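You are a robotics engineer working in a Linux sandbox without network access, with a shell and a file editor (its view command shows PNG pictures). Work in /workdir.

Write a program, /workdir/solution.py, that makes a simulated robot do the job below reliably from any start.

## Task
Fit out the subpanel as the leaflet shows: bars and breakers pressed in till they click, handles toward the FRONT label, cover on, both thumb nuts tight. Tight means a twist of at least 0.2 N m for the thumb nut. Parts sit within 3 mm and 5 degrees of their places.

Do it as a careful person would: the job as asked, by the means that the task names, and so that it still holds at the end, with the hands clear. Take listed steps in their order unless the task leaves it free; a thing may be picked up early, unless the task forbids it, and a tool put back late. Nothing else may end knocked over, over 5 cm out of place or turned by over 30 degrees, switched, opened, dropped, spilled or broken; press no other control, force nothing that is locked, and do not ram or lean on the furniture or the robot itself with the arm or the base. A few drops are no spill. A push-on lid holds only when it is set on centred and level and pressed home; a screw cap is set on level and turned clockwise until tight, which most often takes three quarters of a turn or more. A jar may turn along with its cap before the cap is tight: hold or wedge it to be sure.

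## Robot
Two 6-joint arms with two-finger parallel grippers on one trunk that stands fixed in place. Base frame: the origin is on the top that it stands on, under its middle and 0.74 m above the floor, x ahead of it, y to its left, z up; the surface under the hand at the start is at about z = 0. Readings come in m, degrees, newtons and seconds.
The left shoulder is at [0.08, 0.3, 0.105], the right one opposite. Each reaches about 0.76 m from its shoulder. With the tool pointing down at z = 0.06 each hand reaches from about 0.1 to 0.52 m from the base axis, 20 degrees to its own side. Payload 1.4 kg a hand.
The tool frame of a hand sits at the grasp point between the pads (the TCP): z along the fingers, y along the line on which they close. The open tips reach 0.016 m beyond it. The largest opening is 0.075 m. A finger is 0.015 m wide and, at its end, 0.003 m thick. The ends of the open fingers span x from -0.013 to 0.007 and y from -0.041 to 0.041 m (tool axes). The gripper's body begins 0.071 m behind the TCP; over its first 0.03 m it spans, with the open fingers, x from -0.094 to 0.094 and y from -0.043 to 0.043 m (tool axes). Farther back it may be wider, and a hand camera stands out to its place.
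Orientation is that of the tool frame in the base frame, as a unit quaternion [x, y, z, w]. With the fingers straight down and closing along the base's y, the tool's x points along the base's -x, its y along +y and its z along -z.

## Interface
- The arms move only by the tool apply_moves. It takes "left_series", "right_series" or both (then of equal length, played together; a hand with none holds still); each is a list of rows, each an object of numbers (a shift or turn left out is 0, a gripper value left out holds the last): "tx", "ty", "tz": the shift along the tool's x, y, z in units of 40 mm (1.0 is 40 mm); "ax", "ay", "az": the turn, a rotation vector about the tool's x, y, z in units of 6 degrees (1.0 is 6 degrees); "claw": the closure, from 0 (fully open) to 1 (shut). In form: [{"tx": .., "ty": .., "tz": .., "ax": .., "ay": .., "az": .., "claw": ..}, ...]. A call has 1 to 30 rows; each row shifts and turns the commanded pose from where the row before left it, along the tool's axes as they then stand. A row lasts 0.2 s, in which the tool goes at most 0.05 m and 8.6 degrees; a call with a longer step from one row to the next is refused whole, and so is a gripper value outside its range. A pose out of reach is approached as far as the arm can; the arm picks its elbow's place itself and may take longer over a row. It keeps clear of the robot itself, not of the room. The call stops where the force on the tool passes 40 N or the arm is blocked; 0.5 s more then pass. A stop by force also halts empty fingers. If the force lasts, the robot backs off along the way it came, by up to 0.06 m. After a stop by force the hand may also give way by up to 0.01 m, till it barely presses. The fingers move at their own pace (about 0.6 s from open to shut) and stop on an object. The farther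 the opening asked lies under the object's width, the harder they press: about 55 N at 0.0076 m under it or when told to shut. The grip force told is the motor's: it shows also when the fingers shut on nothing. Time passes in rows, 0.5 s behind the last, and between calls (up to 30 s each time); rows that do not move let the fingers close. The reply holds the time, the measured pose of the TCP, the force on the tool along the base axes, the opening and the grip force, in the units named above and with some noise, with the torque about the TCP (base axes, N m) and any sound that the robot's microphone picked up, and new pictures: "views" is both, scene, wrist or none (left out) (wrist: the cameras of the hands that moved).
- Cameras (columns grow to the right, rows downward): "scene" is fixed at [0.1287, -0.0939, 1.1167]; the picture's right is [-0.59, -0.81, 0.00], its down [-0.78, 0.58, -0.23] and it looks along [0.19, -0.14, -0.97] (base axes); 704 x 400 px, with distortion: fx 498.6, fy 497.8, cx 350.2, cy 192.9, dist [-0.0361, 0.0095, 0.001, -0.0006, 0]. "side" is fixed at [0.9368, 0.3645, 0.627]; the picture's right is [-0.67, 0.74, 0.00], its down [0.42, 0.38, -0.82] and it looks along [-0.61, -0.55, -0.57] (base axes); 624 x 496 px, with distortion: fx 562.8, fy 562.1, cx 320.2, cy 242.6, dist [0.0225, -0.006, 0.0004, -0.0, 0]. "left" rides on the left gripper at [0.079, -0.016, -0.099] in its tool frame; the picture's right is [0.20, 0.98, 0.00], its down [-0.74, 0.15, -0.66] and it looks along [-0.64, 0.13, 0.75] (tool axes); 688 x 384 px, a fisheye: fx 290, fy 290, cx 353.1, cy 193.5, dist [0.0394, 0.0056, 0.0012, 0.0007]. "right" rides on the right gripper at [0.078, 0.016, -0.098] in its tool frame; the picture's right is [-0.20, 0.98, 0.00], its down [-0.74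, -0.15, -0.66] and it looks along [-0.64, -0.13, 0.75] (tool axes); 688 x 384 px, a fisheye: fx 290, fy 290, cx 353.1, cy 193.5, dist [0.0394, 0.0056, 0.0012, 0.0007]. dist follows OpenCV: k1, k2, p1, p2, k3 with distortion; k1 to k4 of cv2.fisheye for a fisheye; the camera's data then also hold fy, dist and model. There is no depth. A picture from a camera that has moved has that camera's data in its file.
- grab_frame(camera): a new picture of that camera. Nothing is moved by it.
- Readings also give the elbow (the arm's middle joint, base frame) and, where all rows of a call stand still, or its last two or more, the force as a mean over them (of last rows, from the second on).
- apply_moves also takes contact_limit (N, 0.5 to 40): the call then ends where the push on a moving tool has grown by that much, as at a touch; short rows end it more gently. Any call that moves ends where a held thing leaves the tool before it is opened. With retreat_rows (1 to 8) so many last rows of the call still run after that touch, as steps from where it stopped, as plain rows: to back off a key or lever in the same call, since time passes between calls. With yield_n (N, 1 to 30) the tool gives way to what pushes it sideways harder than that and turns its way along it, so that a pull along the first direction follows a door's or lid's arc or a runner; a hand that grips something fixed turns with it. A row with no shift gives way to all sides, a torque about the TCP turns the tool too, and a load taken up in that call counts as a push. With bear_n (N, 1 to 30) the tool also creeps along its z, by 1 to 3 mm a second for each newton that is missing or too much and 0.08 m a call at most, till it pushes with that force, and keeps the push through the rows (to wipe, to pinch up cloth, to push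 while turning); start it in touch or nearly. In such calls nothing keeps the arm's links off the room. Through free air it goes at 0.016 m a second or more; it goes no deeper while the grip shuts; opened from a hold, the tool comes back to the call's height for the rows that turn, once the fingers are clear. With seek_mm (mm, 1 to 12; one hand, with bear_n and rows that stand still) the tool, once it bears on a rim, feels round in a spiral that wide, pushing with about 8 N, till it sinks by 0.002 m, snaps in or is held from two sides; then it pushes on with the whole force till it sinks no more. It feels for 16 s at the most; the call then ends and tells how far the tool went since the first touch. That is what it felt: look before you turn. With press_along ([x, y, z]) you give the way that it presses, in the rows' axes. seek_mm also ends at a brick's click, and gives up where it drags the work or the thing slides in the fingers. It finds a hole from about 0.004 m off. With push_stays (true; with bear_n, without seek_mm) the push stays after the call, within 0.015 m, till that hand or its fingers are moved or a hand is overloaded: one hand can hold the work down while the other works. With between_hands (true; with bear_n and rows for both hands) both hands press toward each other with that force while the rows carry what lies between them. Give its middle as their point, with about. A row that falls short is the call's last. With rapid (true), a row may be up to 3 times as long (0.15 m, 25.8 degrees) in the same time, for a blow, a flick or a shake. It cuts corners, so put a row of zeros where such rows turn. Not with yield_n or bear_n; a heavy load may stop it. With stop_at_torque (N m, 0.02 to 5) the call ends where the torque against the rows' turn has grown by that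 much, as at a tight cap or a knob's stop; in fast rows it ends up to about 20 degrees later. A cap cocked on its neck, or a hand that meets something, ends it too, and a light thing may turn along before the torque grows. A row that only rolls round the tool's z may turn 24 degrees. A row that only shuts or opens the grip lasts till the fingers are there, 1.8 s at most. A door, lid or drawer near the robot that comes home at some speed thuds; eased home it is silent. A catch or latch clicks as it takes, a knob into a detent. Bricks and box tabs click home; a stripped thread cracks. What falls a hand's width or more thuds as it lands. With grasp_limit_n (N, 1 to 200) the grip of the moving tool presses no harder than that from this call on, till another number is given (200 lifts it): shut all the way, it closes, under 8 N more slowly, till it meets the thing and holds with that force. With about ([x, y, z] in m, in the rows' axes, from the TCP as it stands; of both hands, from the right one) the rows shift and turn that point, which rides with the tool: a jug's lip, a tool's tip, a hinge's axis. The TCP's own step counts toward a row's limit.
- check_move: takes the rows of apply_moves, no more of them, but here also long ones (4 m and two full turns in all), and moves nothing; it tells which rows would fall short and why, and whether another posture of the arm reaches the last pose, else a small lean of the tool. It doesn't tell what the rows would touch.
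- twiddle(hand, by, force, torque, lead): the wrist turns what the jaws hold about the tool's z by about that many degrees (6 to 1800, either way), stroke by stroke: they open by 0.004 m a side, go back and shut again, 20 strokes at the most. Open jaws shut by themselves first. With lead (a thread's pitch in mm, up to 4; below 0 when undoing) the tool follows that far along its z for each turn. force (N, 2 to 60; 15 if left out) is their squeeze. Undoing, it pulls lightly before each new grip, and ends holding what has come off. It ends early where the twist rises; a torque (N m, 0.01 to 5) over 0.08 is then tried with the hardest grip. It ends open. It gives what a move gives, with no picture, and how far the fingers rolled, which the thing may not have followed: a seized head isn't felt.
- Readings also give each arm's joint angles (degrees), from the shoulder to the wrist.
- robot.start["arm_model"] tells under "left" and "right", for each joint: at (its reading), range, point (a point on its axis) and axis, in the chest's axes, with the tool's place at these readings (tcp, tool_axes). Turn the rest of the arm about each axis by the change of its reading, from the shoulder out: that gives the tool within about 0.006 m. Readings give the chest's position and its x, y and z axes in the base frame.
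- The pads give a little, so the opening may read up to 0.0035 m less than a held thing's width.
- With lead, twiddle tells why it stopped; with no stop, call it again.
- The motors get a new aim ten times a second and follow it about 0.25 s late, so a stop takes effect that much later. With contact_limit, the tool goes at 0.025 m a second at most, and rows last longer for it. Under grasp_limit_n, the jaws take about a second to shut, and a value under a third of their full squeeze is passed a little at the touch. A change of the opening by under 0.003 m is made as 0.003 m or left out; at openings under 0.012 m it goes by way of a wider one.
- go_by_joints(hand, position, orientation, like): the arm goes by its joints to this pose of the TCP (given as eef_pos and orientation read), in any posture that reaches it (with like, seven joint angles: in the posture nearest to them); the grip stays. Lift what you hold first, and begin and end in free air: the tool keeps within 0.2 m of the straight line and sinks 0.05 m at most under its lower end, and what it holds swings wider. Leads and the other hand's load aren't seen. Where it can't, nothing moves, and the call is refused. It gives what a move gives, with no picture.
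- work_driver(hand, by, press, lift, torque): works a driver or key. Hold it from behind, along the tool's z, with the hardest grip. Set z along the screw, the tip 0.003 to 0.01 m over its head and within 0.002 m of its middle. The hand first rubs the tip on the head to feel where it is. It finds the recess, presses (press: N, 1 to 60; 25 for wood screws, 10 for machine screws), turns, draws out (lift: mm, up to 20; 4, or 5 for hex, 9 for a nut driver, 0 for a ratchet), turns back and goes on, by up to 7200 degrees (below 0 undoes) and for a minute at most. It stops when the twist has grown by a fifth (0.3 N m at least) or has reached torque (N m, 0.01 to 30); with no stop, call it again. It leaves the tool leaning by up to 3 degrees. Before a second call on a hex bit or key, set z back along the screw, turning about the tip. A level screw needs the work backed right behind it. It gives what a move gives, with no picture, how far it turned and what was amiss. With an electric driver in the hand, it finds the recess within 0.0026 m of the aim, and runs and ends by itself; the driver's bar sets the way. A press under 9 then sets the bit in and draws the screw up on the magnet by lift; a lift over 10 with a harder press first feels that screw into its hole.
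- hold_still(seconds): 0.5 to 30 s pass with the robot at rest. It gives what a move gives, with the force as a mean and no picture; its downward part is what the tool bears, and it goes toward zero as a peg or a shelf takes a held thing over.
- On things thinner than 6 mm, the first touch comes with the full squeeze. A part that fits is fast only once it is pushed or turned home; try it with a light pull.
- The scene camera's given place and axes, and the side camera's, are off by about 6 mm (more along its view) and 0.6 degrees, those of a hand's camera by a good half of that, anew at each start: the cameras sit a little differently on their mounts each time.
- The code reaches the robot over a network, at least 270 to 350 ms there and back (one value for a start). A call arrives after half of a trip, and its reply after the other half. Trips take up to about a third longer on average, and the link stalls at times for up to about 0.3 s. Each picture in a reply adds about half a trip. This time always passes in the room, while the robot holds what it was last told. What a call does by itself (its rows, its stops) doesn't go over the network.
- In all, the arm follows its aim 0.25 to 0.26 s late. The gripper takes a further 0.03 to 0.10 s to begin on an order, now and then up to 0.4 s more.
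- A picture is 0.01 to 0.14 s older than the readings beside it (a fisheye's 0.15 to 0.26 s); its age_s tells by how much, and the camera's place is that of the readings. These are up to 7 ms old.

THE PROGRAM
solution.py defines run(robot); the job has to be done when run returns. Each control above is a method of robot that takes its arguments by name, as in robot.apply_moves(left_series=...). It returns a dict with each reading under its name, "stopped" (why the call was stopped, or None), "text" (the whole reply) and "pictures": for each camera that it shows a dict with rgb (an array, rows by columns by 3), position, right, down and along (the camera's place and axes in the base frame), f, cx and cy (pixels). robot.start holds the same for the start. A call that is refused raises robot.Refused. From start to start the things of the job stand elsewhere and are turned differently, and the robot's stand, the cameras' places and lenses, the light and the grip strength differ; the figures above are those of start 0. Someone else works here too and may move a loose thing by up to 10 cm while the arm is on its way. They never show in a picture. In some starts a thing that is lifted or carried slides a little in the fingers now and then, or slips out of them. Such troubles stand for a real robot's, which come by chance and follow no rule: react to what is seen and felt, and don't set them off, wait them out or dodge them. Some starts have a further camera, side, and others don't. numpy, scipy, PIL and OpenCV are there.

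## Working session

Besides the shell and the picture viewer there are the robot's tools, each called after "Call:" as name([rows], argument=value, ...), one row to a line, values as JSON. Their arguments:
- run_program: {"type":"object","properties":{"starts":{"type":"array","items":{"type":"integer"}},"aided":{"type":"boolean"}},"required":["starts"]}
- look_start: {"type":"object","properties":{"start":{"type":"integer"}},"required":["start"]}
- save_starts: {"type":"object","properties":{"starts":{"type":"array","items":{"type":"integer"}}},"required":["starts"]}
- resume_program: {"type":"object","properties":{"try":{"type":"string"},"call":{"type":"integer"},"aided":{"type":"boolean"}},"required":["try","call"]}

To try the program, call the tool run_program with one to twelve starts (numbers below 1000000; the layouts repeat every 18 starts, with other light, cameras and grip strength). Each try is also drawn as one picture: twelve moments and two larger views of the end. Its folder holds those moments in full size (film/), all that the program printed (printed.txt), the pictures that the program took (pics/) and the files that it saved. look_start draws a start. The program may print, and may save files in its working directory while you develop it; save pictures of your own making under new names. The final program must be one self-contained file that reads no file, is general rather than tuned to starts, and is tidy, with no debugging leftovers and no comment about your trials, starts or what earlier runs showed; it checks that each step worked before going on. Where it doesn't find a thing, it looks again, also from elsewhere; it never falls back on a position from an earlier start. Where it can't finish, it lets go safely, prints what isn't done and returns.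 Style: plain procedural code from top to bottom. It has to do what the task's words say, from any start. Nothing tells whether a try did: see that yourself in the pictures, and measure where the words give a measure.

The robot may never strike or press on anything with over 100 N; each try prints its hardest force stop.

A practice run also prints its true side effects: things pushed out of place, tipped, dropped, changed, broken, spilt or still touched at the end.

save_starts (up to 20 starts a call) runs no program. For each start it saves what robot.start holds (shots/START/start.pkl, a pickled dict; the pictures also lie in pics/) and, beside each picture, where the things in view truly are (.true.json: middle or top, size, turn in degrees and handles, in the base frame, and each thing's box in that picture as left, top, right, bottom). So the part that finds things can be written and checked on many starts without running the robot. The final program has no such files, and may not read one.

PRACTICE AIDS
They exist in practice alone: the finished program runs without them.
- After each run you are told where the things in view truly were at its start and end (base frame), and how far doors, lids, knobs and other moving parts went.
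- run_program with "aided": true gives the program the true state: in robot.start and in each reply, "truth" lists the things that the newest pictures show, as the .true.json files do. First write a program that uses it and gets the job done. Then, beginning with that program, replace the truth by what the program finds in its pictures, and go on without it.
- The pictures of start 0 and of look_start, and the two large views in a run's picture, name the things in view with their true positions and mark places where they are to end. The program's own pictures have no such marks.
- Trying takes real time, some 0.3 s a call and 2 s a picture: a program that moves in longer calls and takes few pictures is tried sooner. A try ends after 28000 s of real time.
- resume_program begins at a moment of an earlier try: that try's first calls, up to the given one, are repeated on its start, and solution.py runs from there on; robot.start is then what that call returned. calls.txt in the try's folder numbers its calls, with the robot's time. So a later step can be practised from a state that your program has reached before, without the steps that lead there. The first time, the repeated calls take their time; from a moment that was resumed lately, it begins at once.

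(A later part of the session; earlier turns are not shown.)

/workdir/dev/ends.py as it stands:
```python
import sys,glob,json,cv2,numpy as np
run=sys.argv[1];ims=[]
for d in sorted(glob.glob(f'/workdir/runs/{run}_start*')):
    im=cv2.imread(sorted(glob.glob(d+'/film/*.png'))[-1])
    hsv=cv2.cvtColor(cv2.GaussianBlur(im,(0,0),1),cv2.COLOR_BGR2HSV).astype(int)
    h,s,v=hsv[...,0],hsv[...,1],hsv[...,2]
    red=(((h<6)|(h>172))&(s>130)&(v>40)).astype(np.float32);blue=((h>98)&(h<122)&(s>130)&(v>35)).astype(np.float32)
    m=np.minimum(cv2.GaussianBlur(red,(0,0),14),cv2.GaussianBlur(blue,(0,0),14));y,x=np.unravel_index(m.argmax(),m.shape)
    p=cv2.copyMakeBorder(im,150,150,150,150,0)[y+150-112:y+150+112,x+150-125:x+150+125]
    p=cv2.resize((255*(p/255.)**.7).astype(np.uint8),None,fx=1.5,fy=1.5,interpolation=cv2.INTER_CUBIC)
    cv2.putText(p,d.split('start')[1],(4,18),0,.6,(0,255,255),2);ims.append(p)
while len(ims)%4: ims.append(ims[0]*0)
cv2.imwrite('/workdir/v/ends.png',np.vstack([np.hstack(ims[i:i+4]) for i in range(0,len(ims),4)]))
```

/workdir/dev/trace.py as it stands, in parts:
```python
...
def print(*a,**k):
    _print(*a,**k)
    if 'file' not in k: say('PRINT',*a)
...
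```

Call:
run_program(starts=[137,138,139,140,141,142,143,144,145,146])

```text
start 137: the program ran to its end; ended at 2363 s after 908 calls; force stops 0; side effects: none; picture: runs/050_start137/film.png
truly, at the start (base frame, m): subpanel enclosure middle [0.236, -0.282, 0.033], turned -89.0 degrees; panel cover middle [0.445, -0.29, 0.01], turned -90.0 degrees; brass ground bar middle [0.416, -0.047, 0.008], turned -97.0 degrees; silver neutral bar middle [0.393, -0.523, 0.008], turned -71.0 degrees; green double breaker middle [0.311, -0.546, 0.033], turned -90.0 degrees; red twenty amp breaker middle [0.216, -0.078, 0.033], turned -88.0 degrees; red twenty amp breaker middle [0.106, -0.508, 0.033], turned -81.0 degrees; blue fifteen amp breaker middle [0.109, -0.021, 0.033], turned -73.0 degrees; yellow twenty five amp breaker middle [0.339, -0.081, 0.033], turned -86.0 degrees; blue fifteen amp breaker middle [0.214, -0.541, 0.012], turned -88.0 degrees; blue fifteen amp breaker middle [0.229, 0.08, 0.012], turned 55.0 degrees; red twenty amp breaker middle [0.316, -0.023, 0.033], turned -109.0 degrees; yellow twenty five amp breaker middle [0.183, -0.617, 0.033], turned -90.0 degrees; red twenty amp breaker middle [0.39, 0.042, 0.033], turned -86.0 degrees; blue fifteen amp breaker middle [0.393, -0.632, 0.033], turned -81.0 degrees; thumb nut middle [0.469, -0.002, 0.008], turned -118.0 degrees
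truly, at the end (base frame, m): subpanel enclosure middle [0.235, -0.282, 0.033], turned -89.0 degrees; panel cover middle [0.236, -0.282, 0.062], turned -89.0 degrees; brass ground bar middle [0.173, -0.253, 0.038], turned -89.0 degrees; silver neutral bar middle [0.298, -0.311, 0.038], turned -89.0 degrees; green double breaker middle [0.233, -0.155, 0.043], turned -90.0 degrees; red twenty amp breaker middle [0.237, -0.346, 0.043], turned -89.0 degrees; red twenty amp breaker middle [0.237, -0.396, 0.043], turned -89.0 degrees; blue fifteen amp breaker middle [0.235, -0.244, 0.043], turned -89.0 degrees; yellow twenty five amp breaker middle [0.235, -0.269, 0.043], turned -89.0 degrees; blue fifteen amp breaker middle [0.236, -0.295, 0.043], turned -90.0 degrees; blue fifteen amp breaker middle [0.236, -0.32, 0.043], turned -88.0 degrees; red twenty amp breaker middle [0.234, -0.193, 0.043], turned -89.0 degrees; yellow twenty five amp breaker middle [0.237, -0.371, 0.043], turned -89.0 degrees; red twenty amp breaker middle [0.234, -0.219, 0.043], turned -89.0 degrees; blue fifteen amp breaker middle [0.238, -0.422, 0.043], turned -90.0 degrees; thumb nut middle [0.169, -0.133, 0.063], turned -146.0 degrees
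Setback: the arm did not get to where it was sent
Setback: a part has slipped out of the fingers
Setback: a part has slipped out of the fingers
Setback: a part has slipped out of the fingers
The subpanel is fitted out.

start 138: the program ran to its end; ended at 1894 s after 733 calls; force stops 0; side effects: none; picture: runs/050_start138/film.png
truly, at the start (base frame, m): subpanel enclosure middle [0.258, -0.34, 0.033], turned -83.0 degrees; panel cover middle [0.488, -0.349, 0.01], turned -87.0 degrees; brass ground bar middle [0.413, -0.004, 0.008], turned -110.0 degrees; silver neutral bar middle [0.472, -0.637, 0.005], turned 104.0 degrees; green double breaker middle [0.378, -0.605, 0.033], turned -89.0 degrees; red twenty amp breaker middle [0.189, -0.126, 0.033], turned -96.0 degrees; red twenty amp breaker middle [0.264, -0.558, 0.033], turned -91.0 degrees; blue fifteen amp breaker middle [0.289, -0.086, 0.033], turned -98.0 degrees; yellow twenty five amp breaker middle [0.383, -0.134, 0.033], turned -90.0 degrees; blue fifteen amp breaker middle [0.27, -0.618, 0.033], turned -85.0 degrees; blue fifteen amp breaker middle [0.176, -0.02, 0.033], turned -116.0 degrees; red twenty amp breaker middle [0.401, -0.081, 0.033], turned -103.0 degrees; yellow twenty five amp breaker middle [0.138, -0.598, 0.033], turned -97.0 degrees; red twenty amp breaker middle [0.307, -0.004, 0.033], turned -117.0 degrees; blue fifteen amp breaker middle [0.392, -0.679, 0.033], turned -77.0 degrees; thumb nut middle [0.456, -0.135, 0.008], turned -110.0 degrees
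truly, at the end (base frame, m): subpanel enclosure middle [0.258, -0.34, 0.033], turned -83.0 degrees; panel cover middle [0.258, -0.339, 0.062], turned -83.0 degrees; brass ground bar middle [0.193, -0.318, 0.038], turned 97.0 degrees; silver neutral bar middle [0.324, -0.362, 0.038], turned 97.0 degrees; green double breaker middle [0.243, -0.214, 0.043], turned -83.0 degrees; red twenty amp breaker middle [0.248, -0.252, 0.043], turned -83.0 degrees; red twenty amp breaker middle [0.272, -0.453, 0.043], turned -83.0 degrees; blue fifteen amp breaker middle [0.263, -0.378, 0.043], turned -84.0 degrees; yellow twenty five amp breaker middle [0.257, -0.327, 0.043], turned -84.0 degrees; blue fifteen amp breaker middle [0.275, -0.479, 0.043], turned -84.0 degrees; blue fifteen amp breaker middle [0.26, -0.352, 0.043], turned -83.0 degrees; red twenty amp breaker middle [0.251, -0.277, 0.043], turned -83.0 degrees; yellow twenty five amp breaker middle [0.269, -0.428, 0.043], turned -84.0 degrees; red twenty amp breaker middle [0.266, -0.403, 0.043], turned -85.0 degrees; blue fifteen amp breaker middle [0.254, -0.302, 0.043], turned -84.0 degrees; thumb nut middle [0.34, -0.481, 0.063], turned -129.0 degrees
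The subpanel is fitted out.

start 139: the program ran to its end; ended at 2321 s after 828 calls; force stops 0; side effects: none; picture: runs/050_start139/film.png
truly, at the start (base frame, m): subpanel enclosure middle [0.253, -0.051, 0.033], turned -87.0 degrees; panel cover middle [0.45, -0.037, 0.01], turned -89.0 degrees; brass ground bar middle [0.457, 0.27, 0.008], turned -108.0 degrees; silver neutral bar middle [0.465, -0.312, 0.008], turned -95.0 degrees; green double breaker middle [0.395, -0.278, 0.033], turned -93.0 degrees; red twenty amp breaker middle [0.249, 0.175, 0.033], turned -107.0 degrees; red twenty amp breaker middle [0.267, -0.255, 0.033], turned -94.0 degrees; blue fifteen amp breaker middle [0.158, 0.183, 0.033], turned -124.0 degrees; yellow twenty five amp breaker middle [0.367, 0.176, 0.033], turned -89.0 degrees; blue fifteen amp breaker middle [0.235, -0.308, 0.033], turned -109.0 degrees; blue fifteen amp breaker middle [0.275, 0.27, 0.033], turned -102.0 degrees; red twenty amp breaker middle [0.379, 0.236, 0.033], turned -86.0 degrees; yellow twenty five amp breaker middle [0.284, -0.376, 0.033], turned -95.0 degrees; red twenty amp breaker middle [0.292, 0.336, 0.033], turned -60.0 degrees; blue fifteen amp breaker middle [0.387, -0.37, 0.033], turned -60.0 degrees; thumb nut middle [0.45, 0.189, 0.008], turned -107.0 degrees
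truly, at the end (base frame, m): subpanel enclosure middle [0.253, -0.051, 0.033], turned -88.0 degrees; panel cover middle [0.254, -0.052, 0.062], turned -88.0 degrees; brass ground bar middle [0.19, -0.023, 0.038], turned 92.0 degrees; silver neutral bar middle [0.317, -0.078, 0.038], turned 93.0 degrees; green double breaker middle [0.248, 0.076, 0.043], turned -87.0 degrees; red twenty amp breaker middle [0.256, -0.114, 0.043], turned -87.0 degrees; red twenty amp breaker middle [0.258, -0.165, 0.043], turned -88.0 degrees; blue fifteen amp breaker middle [0.254, -0.063, 0.043], turned -87.0 degrees; yellow twenty five amp breaker middle [0.253, -0.038, 0.043], turned -87.0 degrees; blue fifteen amp breaker middle [0.259, -0.19, 0.043], turned -89.0 degrees; blue fifteen amp breaker middle [0.252, -0.013, 0.043], turned -88.0 degrees; red twenty amp breaker middle [0.25, 0.038, 0.043], turned -87.0 degrees; yellow twenty five amp breaker middle [0.257, -0.14, 0.043], turned -88.0 degrees; red twenty amp breaker middle [0.251, 0.013, 0.043], turned -86.0 degrees; blue fifteen amp breaker middle [0.255, -0.089, 0.043], turned -88.0 degrees; thumb nut middle [0.183, 0.096, 0.063], turned -99.0 degrees
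Setback: the silver part is not seen where it should be
The subpanel is fitted out.

start 140: the program ran to its end; ended at 2353 s after 873 calls; force stops 0; side effects: none; picture: runs/050_start140/film.png
truly, at the start (base frame, m): subpanel enclosure middle [0.294, -0.029, 0.033], turned -90.0 degrees; panel cover middle [0.487, -0.045, 0.01], turned -90.0 degrees; brass ground bar middle [0.469, 0.225, 0.008], turned -88.0 degrees; silver neutral bar middle [0.492, -0.31, 0.008], turned -75.0 degrees; green double breaker middle [0.381, -0.261, 0.033], turned -92.0 degrees; red twenty amp breaker middle [0.144, 0.049, 0.033], turned -101.0 degrees; red twenty amp breaker middle [0.245, -0.243, 0.033], turned -71.0 degrees; blue fifteen amp breaker middle [0.151, 0.137, 0.033], turned -86.0 degrees; yellow twenty five amp breaker middle [0.336, 0.173, 0.033], turned -92.0 degrees; blue fifteen amp breaker middle [0.261, -0.297, 0.033], turned -87.0 degrees; blue fifteen amp breaker middle [0.242, 0.242, 0.033], turned -58.0 degrees; red twenty amp breaker middle [0.406, 0.23, 0.033], turned -85.0 degrees; yellow twenty five amp breaker middle [0.178, -0.372, 0.012], turned 153.0 degrees; red twenty amp breaker middle [0.294, 0.331, 0.033], turned -70.0 degrees; blue fifteen amp breaker middle [0.387, -0.369, 0.012], turned -70.0 degrees; thumb nut middle [0.396, 0.285, 0.008], turned -93.0 degrees
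truly, at the end (base frame, m): subpanel enclosure middle [0.293, -0.029, 0.033], turned -90.0 degrees; panel cover middle [0.293, -0.03, 0.062], turned -91.0 degrees; brass ground bar middle [0.231, 0.001, 0.038], turned -91.0 degrees; silver neutral bar middle [0.355, -0.06, 0.038], turned -91.0 degrees; green double breaker middle [0.294, 0.098, 0.043], turned -91.0 degrees; red twenty amp breaker middle [0.294, 0.034, 0.043], turned -90.0 degrees; red twenty amp breaker middle [0.292, -0.144, 0.043], turned -90.0 degrees; blue fifteen amp breaker middle [0.293, -0.068, 0.043], turned -92.0 degrees; yellow twenty five amp breaker middle [0.293, -0.118, 0.043], turned -90.0 degrees; blue fifteen amp breaker middle [0.292, -0.169, 0.043], turned -91.0 degrees; blue fifteen amp breaker middle [0.293, -0.042, 0.043], turned -90.0 degrees; red twenty amp breaker middle [0.294, 0.059, 0.043], turned -90.0 degrees; yellow twenty five amp breaker middle [0.293, -0.017, 0.043], turned -91.0 degrees; red twenty amp breaker middle [0.293, -0.093, 0.043], turned -90.0 degrees; blue fifteen amp breaker middle [0.294, 0.009, 0.043], turned -90.0 degrees; thumb nut middle [0.23, 0.121, 0.063], turned -90.0 degrees
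Setback: the brass part is not seen where it should be
Setback: the brass part is not seen where it should be
Setback: the fingers did not get round the part
The subpanel is fitted out.

start 141: the program ran to its end; ended at 2220 s after 833 calls; force stops 0; side effects: none; picture: runs/050_start141/film.png
truly, at the start (base frame, m): subpanel enclosure middle [0.207, -0.302, 0.033], turned -90.0 degrees; panel cover middle [0.395, -0.29, 0.01], turned -90.0 degrees; brass ground bar middle [0.364, -0.056, 0.008], turned -81.0 degrees; silver neutral bar middle [0.394, -0.544, 0.008], turned -74.0 degrees; green double breaker middle [0.299, -0.537, 0.033], turned -86.0 degrees; red twenty amp breaker middle [0.141, -0.082, 0.012], turned 82.0 degrees; red twenty amp breaker middle [0.177, -0.514, 0.033], turned -87.0 degrees; blue fifteen amp breaker middle [0.152, -0.019, 0.033], turned -93.0 degrees; yellow twenty five amp breaker middle [0.241, -0.077, 0.033], turned -101.0 degrees; blue fifteen amp breaker middle [0.198, -0.561, 0.033], turned -84.0 degrees; blue fifteen amp breaker middle [0.136, 0.074, 0.033], turned -89.0 degrees; red twenty amp breaker middle [0.264, -0.016, 0.033], turned -95.0 degrees; yellow twenty five amp breaker middle [0.077, -0.51, 0.033], turned -69.0 degrees; red twenty amp breaker middle [0.336, 0.041, 0.033], turned -94.0 degrees; blue fifteen amp breaker middle [0.268, -0.633, 0.012], turned 178.0 degrees; thumb nut middle [0.441, -0.014, 0.008], turned 134.0 degrees
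truly, at the end (base frame, m): subpanel enclosure middle [0.207, -0.302, 0.033], turned -90.0 degrees; panel cover middle [0.207, -0.302, 0.062], turned -90.0 degrees; brass ground bar middle [0.145, -0.272, 0.038], turned -89.0 degrees; silver neutral bar middle [0.269, -0.332, 0.038], turned -90.0 degrees; green double breaker middle [0.206, -0.175, 0.043], turned -90.0 degrees; red twenty amp breaker middle [0.207, -0.366, 0.043], turned -90.0 degrees; red twenty amp breaker middle [0.207, -0.416, 0.043], turned -90.0 degrees; blue fifteen amp breaker middle [0.207, -0.264, 0.043], turned -90.0 degrees; yellow twenty five amp breaker middle [0.207, -0.289, 0.043], turned -90.0 degrees; blue fifteen amp breaker middle [0.207, -0.442, 0.043], turned -90.0 degrees; blue fifteen amp breaker middle [0.207, -0.34, 0.043], turned -90.0 degrees; red twenty amp breaker middle [0.207, -0.213, 0.043], turned -90.0 degrees; yellow twenty five amp breaker middle [0.207, -0.391, 0.043], turned -90.0 degrees; red twenty amp breaker middle [0.207, -0.239, 0.043], turned -90.0 degrees; blue fifteen amp breaker middle [0.207, -0.315, 0.043], turned -90.0 degrees; thumb nut middle [0.271, -0.452, 0.063], turned 18.0 degrees
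Setback: the cover part is not seen where it should be
The subpanel is fitted out.

start 142: the program ran to its end; ended at 1972 s after 738 calls; force stops 0; side effects: none; picture: runs/050_start142/film.png
truly, at the start (base frame, m): subpanel enclosure middle [0.3, -0.282, 0.033], turned -89.0 degrees; panel cover middle [0.494, -0.314, 0.01], turned -91.0 degrees; brass ground bar middle [0.465, -0.08, 0.008], turned -100.0 degrees; silver neutral bar middle [0.459, -0.563, 0.008], turned -108.0 degrees; green double breaker middle [0.358, -0.558, 0.033], turned -88.0 degrees; red twenty amp breaker middle [0.154, -0.08, 0.033], turned -98.0 degrees; red twenty amp breaker middle [0.172, -0.52, 0.033], turned -107.0 degrees; blue fifteen amp breaker middle [0.26, -0.043, 0.033], turned -83.0 degrees; yellow twenty five amp breaker middle [0.374, -0.073, 0.033], turned -86.0 degrees; blue fifteen amp breaker middle [0.328, -0.492, 0.033], turned -78.0 degrees; blue fifteen amp breaker middle [0.172, 0.035, 0.012], turned 156.0 degrees; red twenty amp breaker middle [0.385, -0.027, 0.033], turned -85.0 degrees; yellow twenty five amp breaker middle [0.247, -0.633, 0.033], turned -87.0 degrees; red twenty amp breaker middle [0.381, 0.073, 0.033], turned -104.0 degrees; blue fifteen amp breaker middle [0.397, -0.643, 0.033], turned -86.0 degrees; thumb nut middle [0.486, 0.031, 0.008], turned -99.0 degrees
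truly, at the end (base frame, m): subpanel enclosure middle [0.3, -0.282, 0.033], turned -89.0 degrees; panel cover middle [0.301, -0.281, 0.062], turned -89.0 degrees; brass ground bar middle [0.237, -0.253, 0.038], turned 91.0 degrees; silver neutral bar middle [0.363, -0.311, 0.038], turned -88.0 degrees; green double breaker middle [0.298, -0.155, 0.043], turned -89.0 degrees; red twenty amp breaker middle [0.301, -0.346, 0.043], turned -89.0 degrees; red twenty amp breaker middle [0.298, -0.193, 0.043], turned -90.0 degrees; blue fifteen amp breaker middle [0.299, -0.244, 0.043], turned -91.0 degrees; yellow twenty five amp breaker middle [0.3, -0.27, 0.043], turned -91.0 degrees; blue fifteen amp breaker middle [0.301, -0.32, 0.043], turned -89.0 degrees; blue fifteen amp breaker middle [0.303, -0.422, 0.043], turned -89.0 degrees; red twenty amp breaker middle [0.302, -0.397, 0.043], turned -89.0 degrees; yellow twenty five amp breaker middle [0.302, -0.371, 0.043], turned -90.0 degrees; red twenty amp breaker middle [0.299, -0.219, 0.043], turned -90.0 degrees; blue fifteen amp breaker middle [0.3, -0.295, 0.043], turned -89.0 degrees; thumb nut middle [0.233, -0.134, 0.063], turned 154.0 degrees
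Setback: the red part is not seen where it should be
The subpanel is fitted out.

start 143: the program ran to its end; ended at 1848 s after 730 calls; force stops 1, the hardest at 40 N; side effects: none; picture: runs/050_start143/film.png
truly, at the start (base frame, m): subpanel enclosure middle [0.247, -0.183, 0.033], turned -89.0 degrees; panel cover middle [0.444, -0.179, 0.01], turned -89.0 degrees; brass ground bar middle [0.405, 0.059, 0.008], turned -103.0 degrees; silver neutral bar middle [0.433, -0.443, 0.008], turned -90.0 degrees; green double breaker middle [0.341, -0.421, 0.025], turned -38.0 degrees; red twenty amp breaker middle [0.211, 0.018, 0.033], turned -86.0 degrees; red twenty amp breaker middle [0.155, -0.397, 0.033], turned -74.0 degrees; blue fifteen amp breaker middle [0.223, 0.066, 0.033], turned -84.0 degrees; yellow twenty five amp breaker middle [0.33, 0.02, 0.033], turned -90.0 degrees; blue fifteen amp breaker middle [0.189, -0.462, 0.033], turned -89.0 degrees; blue fifteen amp breaker middle [0.176, 0.172, 0.033], turned -120.0 degrees; red twenty amp breaker middle [0.326, 0.079, 0.033], turned -104.0 degrees; yellow twenty five amp breaker middle [0.197, -0.51, 0.033], turned -95.0 degrees; red twenty amp breaker middle [0.311, 0.153, 0.033], turned -117.0 degrees; blue fifteen amp breaker middle [0.389, -0.544, 0.033], turned -99.0 degrees; thumb nut middle [0.478, 0.044, 0.008], turned -146.0 degrees
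truly, at the end (base frame, m): subpanel enclosure middle [0.247, -0.183, 0.033], turned -90.0 degrees; panel cover middle [0.247, -0.184, 0.062], turned -90.0 degrees; brass ground bar middle [0.185, -0.154, 0.038], turned -89.0 degrees; silver neutral bar middle [0.309, -0.212, 0.038], turned -89.0 degrees; green double breaker middle [0.246, -0.056, 0.043], turned -90.0 degrees; red twenty amp breaker middle [0.247, -0.119, 0.043], turned -89.0 degrees; red twenty amp breaker middle [0.248, -0.297, 0.043], turned -88.0 degrees; blue fifteen amp breaker middle [0.247, -0.145, 0.043], turned -90.0 degrees; yellow twenty five amp breaker middle [0.247, -0.17, 0.043], turned -92.0 degrees; blue fifteen amp breaker middle [0.248, -0.323, 0.043], turned -90.0 degrees; blue fifteen amp breaker middle [0.247, -0.196, 0.043], turned -90.0 degrees; red twenty amp breaker middle [0.246, -0.094, 0.043], turned -91.0 degrees; yellow twenty five amp breaker middle [0.248, -0.272, 0.043], turned -89.0 degrees; red twenty amp breaker middle [0.248, -0.246, 0.043], turned -89.0 degrees; blue fifteen amp breaker middle [0.247, -0.221, 0.043], turned -89.0 degrees; thumb nut middle [0.182, -0.034, 0.063], turned -96.0 degrees
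Setback: a part has slipped out of the fingers
The subpanel is fitted out.

start 144: the program ran to its end; ended at 2439 s after 885 calls; force stops 0; side effects: none; picture: runs/050_start144/film.png
truly, at the start (base frame, m): subpanel enclosure middle [0.296, -0.202, 0.033], turned -91.0 degrees; panel cover middle [0.497, -0.205, 0.01], turned -91.0 degrees; brass ground bar middle [0.475, 0.025, 0.008], turned -100.0 degrees; silver neutral bar middle [0.452, -0.455, 0.008], turned -91.0 degrees; green double breaker middle [0.382, -0.442, 0.033], turned -79.0 degrees; red twenty amp breaker middle [0.292, 0.017, 0.012], turned -106.0 degrees; red twenty amp breaker middle [0.265, -0.4, 0.033], turned -90.0 degrees; blue fifteen amp breaker middle [0.162, 0.014, 0.033], turned -103.0 degrees; yellow twenty five amp breaker middle [0.398, 0.004, 0.033], turned -93.0 degrees; blue fifteen amp breaker middle [0.277, -0.454, 0.012], turned -112.0 degrees; blue fifteen amp breaker middle [0.283, 0.158, 0.012], turned 73.0 degrees; red twenty amp breaker middle [0.38, 0.052, 0.033], turned -90.0 degrees; yellow twenty five amp breaker middle [0.188, -0.499, 0.033], turned -102.0 degrees; red twenty amp breaker middle [0.435, 0.167, 0.012], turned 139.0 degrees; blue fifteen amp breaker middle [0.399, -0.538, 0.033], turned -76.0 degrees; thumb nut middle [0.543, 0.07, 0.008], turned -67.0 degrees
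truly, at the end (base frame, m): subpanel enclosure middle [0.296, -0.202, 0.033], turned -92.0 degrees; panel cover middle [0.297, -0.202, 0.062], turned -92.0 degrees; brass ground bar middle [0.235, -0.171, 0.038], turned -92.0 degrees; silver neutral bar middle [0.358, -0.234, 0.038], turned -91.0 degrees; green double breaker middle [0.3, -0.075, 0.043], turned -92.0 degrees; red twenty amp breaker middle [0.298, -0.139, 0.043], turned -92.0 degrees; red twenty amp breaker middle [0.295, -0.266, 0.043], turned -93.0 degrees; blue fifteen amp breaker middle [0.296, -0.215, 0.043], turned -92.0 degrees; yellow twenty five amp breaker middle [0.294, -0.291, 0.043], turned -92.0 degrees; blue fifteen amp breaker middle [0.297, -0.164, 0.043], turned -92.0 degrees; blue fifteen amp breaker middle [0.293, -0.342, 0.043], turned -91.0 degrees; red twenty amp breaker middle [0.293, -0.317, 0.043], turned -91.0 degrees; yellow twenty five amp breaker middle [0.297, -0.19, 0.043], turned -91.0 degrees; red twenty amp breaker middle [0.299, -0.114, 0.043], turned -92.0 degrees; blue fifteen amp breaker middle [0.295, -0.24, 0.043], turned -91.0 degrees; thumb nut middle [0.236, -0.051, 0.063], turned 66.0 degrees
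Setback: a part has slipped out of the fingers
Setback: a part has slipped out of the fingers
Setback: a part has slipped out of the fingers
The subpanel is fitted out.

start 145: the program ran to its end; ended at 2148 s after 843 calls; force stops 0; side effects: none; picture: runs/050_start145/film.png
truly, at the start (base frame, m): subpanel enclosure middle [0.245, -0.34, 0.033], turned -90.0 degrees; panel cover middle [0.445, -0.34, 0.01], turned -90.0 degrees; brass ground bar middle [0.393, -0.106, 0.008], turned -69.0 degrees; silver neutral bar middle [0.416, -0.645, 0.008], turned -81.0 degrees; green double breaker middle [0.324, -0.575, 0.033], turned -80.0 degrees; red twenty amp breaker middle [0.216, -0.129, 0.033], turned -84.0 degrees; red twenty amp breaker middle [0.203, -0.545, 0.012], turned -100.0 degrees; blue fifteen amp breaker middle [0.139, -0.072, 0.033], turned -104.0 degrees; yellow twenty five amp breaker middle [0.314, -0.12, 0.012], turned -86.0 degrees; blue fifteen amp breaker middle [0.088, -0.611, 0.033], turned 91.0 degrees; blue fifteen amp breaker middle [0.16, 0.02, 0.033], turned -101.0 degrees; red twenty amp breaker middle [0.311, -0.07, 0.033], turned -94.0 degrees; yellow twenty five amp breaker middle [0.195, -0.654, 0.012], turned -120.0 degrees; red twenty amp breaker middle [0.28, 0.031, 0.033], turned -123.0 degrees; blue fifteen amp breaker middle [0.342, -0.655, 0.033], turned -60.0 degrees; thumb nut middle [0.461, -0.108, 0.008], turned -122.0 degrees
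truly, at the end (base frame, m): subpanel enclosure middle [0.245, -0.34, 0.033], turned -90.0 degrees; panel cover middle [0.246, -0.339, 0.062], turned -90.0 degrees; brass ground bar middle [0.183, -0.31, 0.038], turned 90.0 degrees; silver neutral bar middle [0.307, -0.37, 0.038], turned 90.0 degrees; green double breaker middle [0.245, -0.213, 0.043], turned -90.0 degrees; red twenty amp breaker middle [0.245, -0.251, 0.043], turned -90.0 degrees; red twenty amp breaker middle [0.245, -0.403, 0.043], turned -91.0 degrees; blue fifteen amp breaker middle [0.245, -0.378, 0.043], turned -90.0 degrees; yellow twenty five amp breaker middle [0.245, -0.429, 0.043], turned -90.0 degrees; blue fifteen amp breaker middle [0.245, -0.302, 0.043], turned -91.0 degrees; blue fifteen amp breaker middle [0.245, -0.353, 0.043], turned -90.0 degrees; red twenty amp breaker middle [0.245, -0.276, 0.043], turned -91.0 degrees; yellow twenty five amp breaker middle [0.245, -0.327, 0.043], turned -89.0 degrees; red twenty amp breaker middle [0.245, -0.454, 0.043], turned -90.0 degrees; blue fifteen amp breaker middle [0.245, -0.48, 0.043], turned -90.0 degrees; thumb nut middle [0.309, -0.49, 0.063], turned -120.0 degrees
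Setback: the green part is not seen where it should be
Setback: the blue part is not seen where it should be
Setback: the red part is not of the colour, or not the way round, that it seemed
The subpanel is fitted out.

start 146: the program ran to its end; ended at 2111 s after 776 calls; force stops 0; side effects: none; picture: runs/050_start146/film.png
truly, at the start (base frame, m): subpanel enclosure middle [0.247, -0.033, 0.033], turned -92.0 degrees; panel cover middle [0.478, -0.073, 0.01], turned -90.0 degrees; brass ground bar middle [0.483, 0.2, 0.008], turned -86.0 degrees; silver neutral bar middle [0.473, -0.316, 0.008], turned -92.0 degrees; green double breaker middle [0.386, -0.308, 0.033], turned -91.0 degrees; red twenty amp breaker middle [0.289, 0.177, 0.033], turned -83.0 degrees; red twenty amp breaker middle [0.276, -0.247, 0.033], turned -89.0 degrees; blue fifteen amp breaker middle [0.172, 0.215, 0.033], turned -100.0 degrees; yellow twenty five amp breaker middle [0.388, 0.17, 0.033], turned -87.0 degrees; blue fifteen amp breaker middle [0.255, -0.305, 0.033], turned -104.0 degrees; blue fifteen amp breaker middle [0.163, 0.278, 0.033], turned -115.0 degrees; red twenty amp breaker middle [0.394, 0.218, 0.033], turned -83.0 degrees; yellow twenty five amp breaker middle [0.25, -0.374, 0.033], turned -99.0 degrees; red twenty amp breaker middle [0.332, 0.335, 0.012], turned 12.0 degrees; blue fifteen amp breaker middle [0.382, -0.365, 0.033], turned -83.0 degrees; thumb nut middle [0.423, 0.302, 0.008], turned -80.0 degrees
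truly, at the end (base frame, m): subpanel enclosure middle [0.247, -0.033, 0.033], turned -92.0 degrees; panel cover middle [0.247, -0.034, 0.062], turned -92.0 degrees; brass ground bar middle [0.186, -0.001, 0.038], turned -92.0 degrees; silver neutral bar middle [0.308, -0.065, 0.038], turned -92.0 degrees; green double breaker middle [0.251, 0.094, 0.043], turned -92.0 degrees; red twenty amp breaker middle [0.25, 0.056, 0.043], turned -92.0 degrees; red twenty amp breaker middle [0.244, -0.148, 0.043], turned -92.0 degrees; blue fifteen amp breaker middle [0.248, 0.005, 0.043], turned -91.0 degrees; yellow twenty five amp breaker middle [0.248, -0.021, 0.043], turned -91.0 degrees; blue fifteen amp breaker middle [0.246, -0.071, 0.043], turned -92.0 degrees; blue fifteen amp breaker middle [0.247, -0.046, 0.043], turned -92.0 degrees; red twenty amp breaker middle [0.249, 0.03, 0.043], turned -91.0 degrees; yellow twenty five amp breaker middle [0.244, -0.122, 0.043], turned -92.0 degrees; red twenty amp breaker middle [0.245, -0.097, 0.043], turned -92.0 degrees; blue fifteen amp breaker middle [0.243, -0.173, 0.043], turned -92.0 degrees; thumb nut middle [0.188, 0.119, 0.063], turned -47.0 degrees
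Setback: the fingers did not get round the part
The subpanel is fitted out.
```

```bash
cd /workdir; cmp solution.py runs/050_start146/solution.py && echo "same file as tried"; grep -c "open(\|pickle\|imread" solution.py; cat runs/050_start*/printed.txt | sort | uniq -c; python dev/ends.py 050
```

```text
same file as tried
0
      7 Setback: a part has slipped out of the fingers
      1 Setback: the arm did not get to where it was sent
      1 Setback: the blue part is not seen where it should be
      2 Setback: the brass part is not seen where it should be
      1 Setback: the cover part is not seen where it should be
      2 Setback: the fingers did not get round the part
      1 Setback: the green part is not seen where it should be
      1 Setback: the red part is not of the colour, or not the way round, that it seemed
      1 Setback: the red part is not seen where it should be
      1 Setback: the silver part is not seen where it should be
     10 The subpanel is fitted out.
```

View /workdir/v/ends.png

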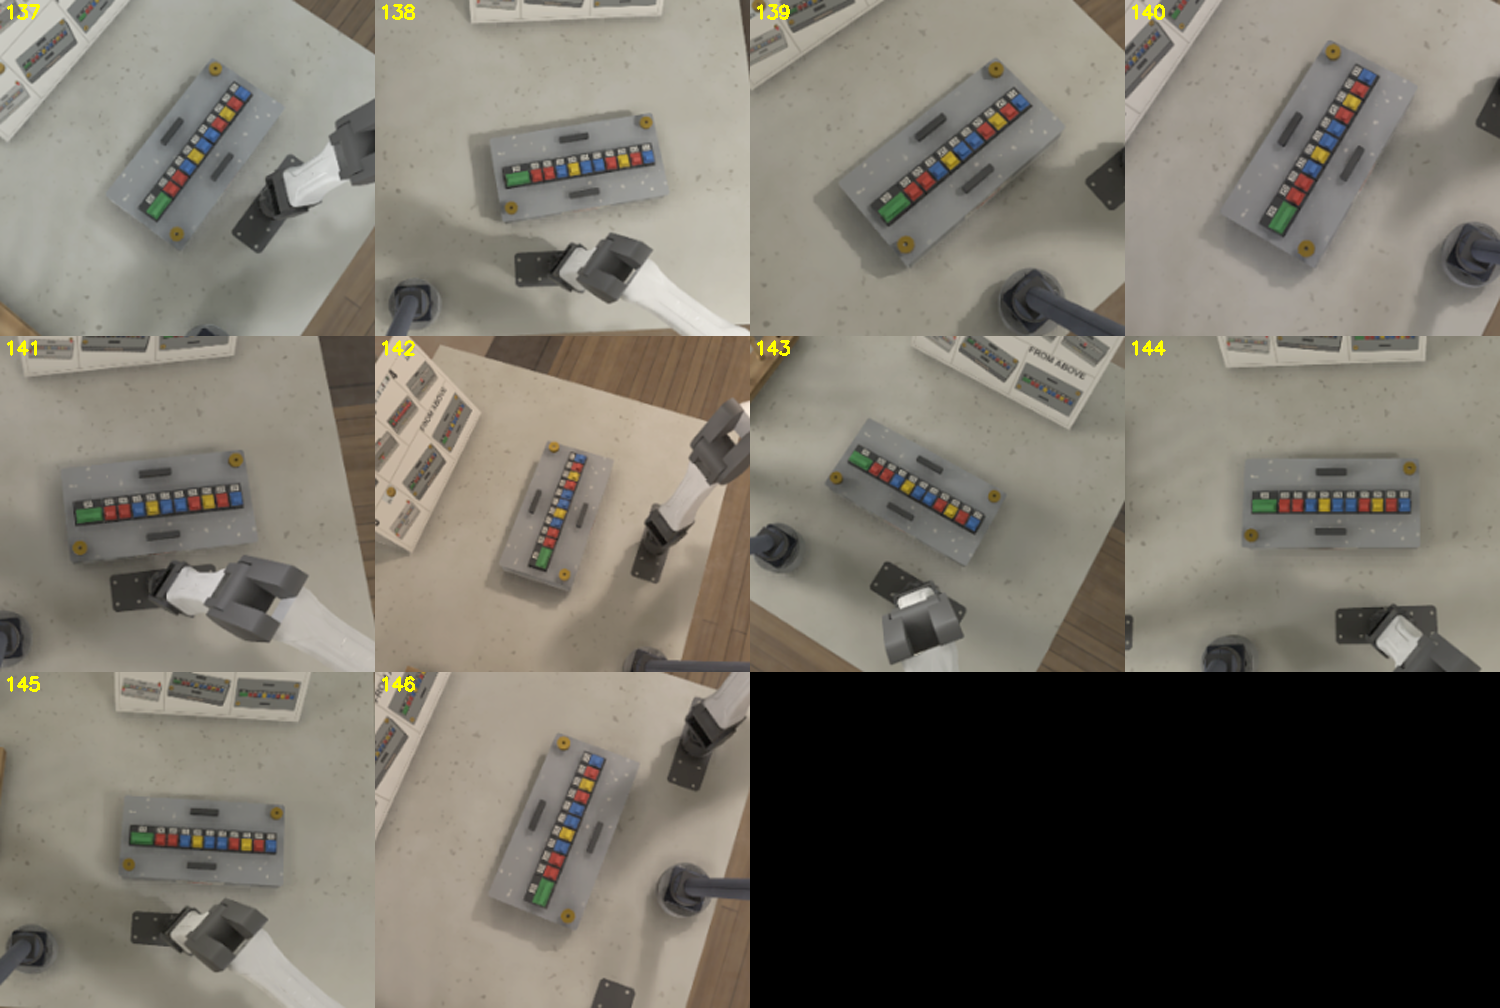

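```bash
cd /workdir && cmp solution.py solution_clean_050.py && echo same && wc solution.py && python3 -c "import ast;ast.parse(open('solution.py').read());print('parses')" && grep -nE "open\(|pickle|np\.load|imread|imwrite|truth|\.save\(" solution.py; ls; ls -d */ | head -50
```

```text
same
  2698  17235 135163 solution.py
parses
build.py
crop.py
dev
exp
mont.py
pics
runs
shots
solution.py
solution_clean_039.py
solution_clean_048.py
solution_clean_050.py
src
src_bak_031
src_bak_032
src_bak_037
src_bak_041
src_bak_043
src_bak_047
src_bak_048
src_bak_050
start0
tr.py
v
dev/
exp/
pics/
runs/
shots/
src/
src_bak_031/
src_bak_032/
src_bak_037/
src_bak_041/
src_bak_043/
src_bak_047/
src_bak_048/
src_bak_050/
start0/
v/
```

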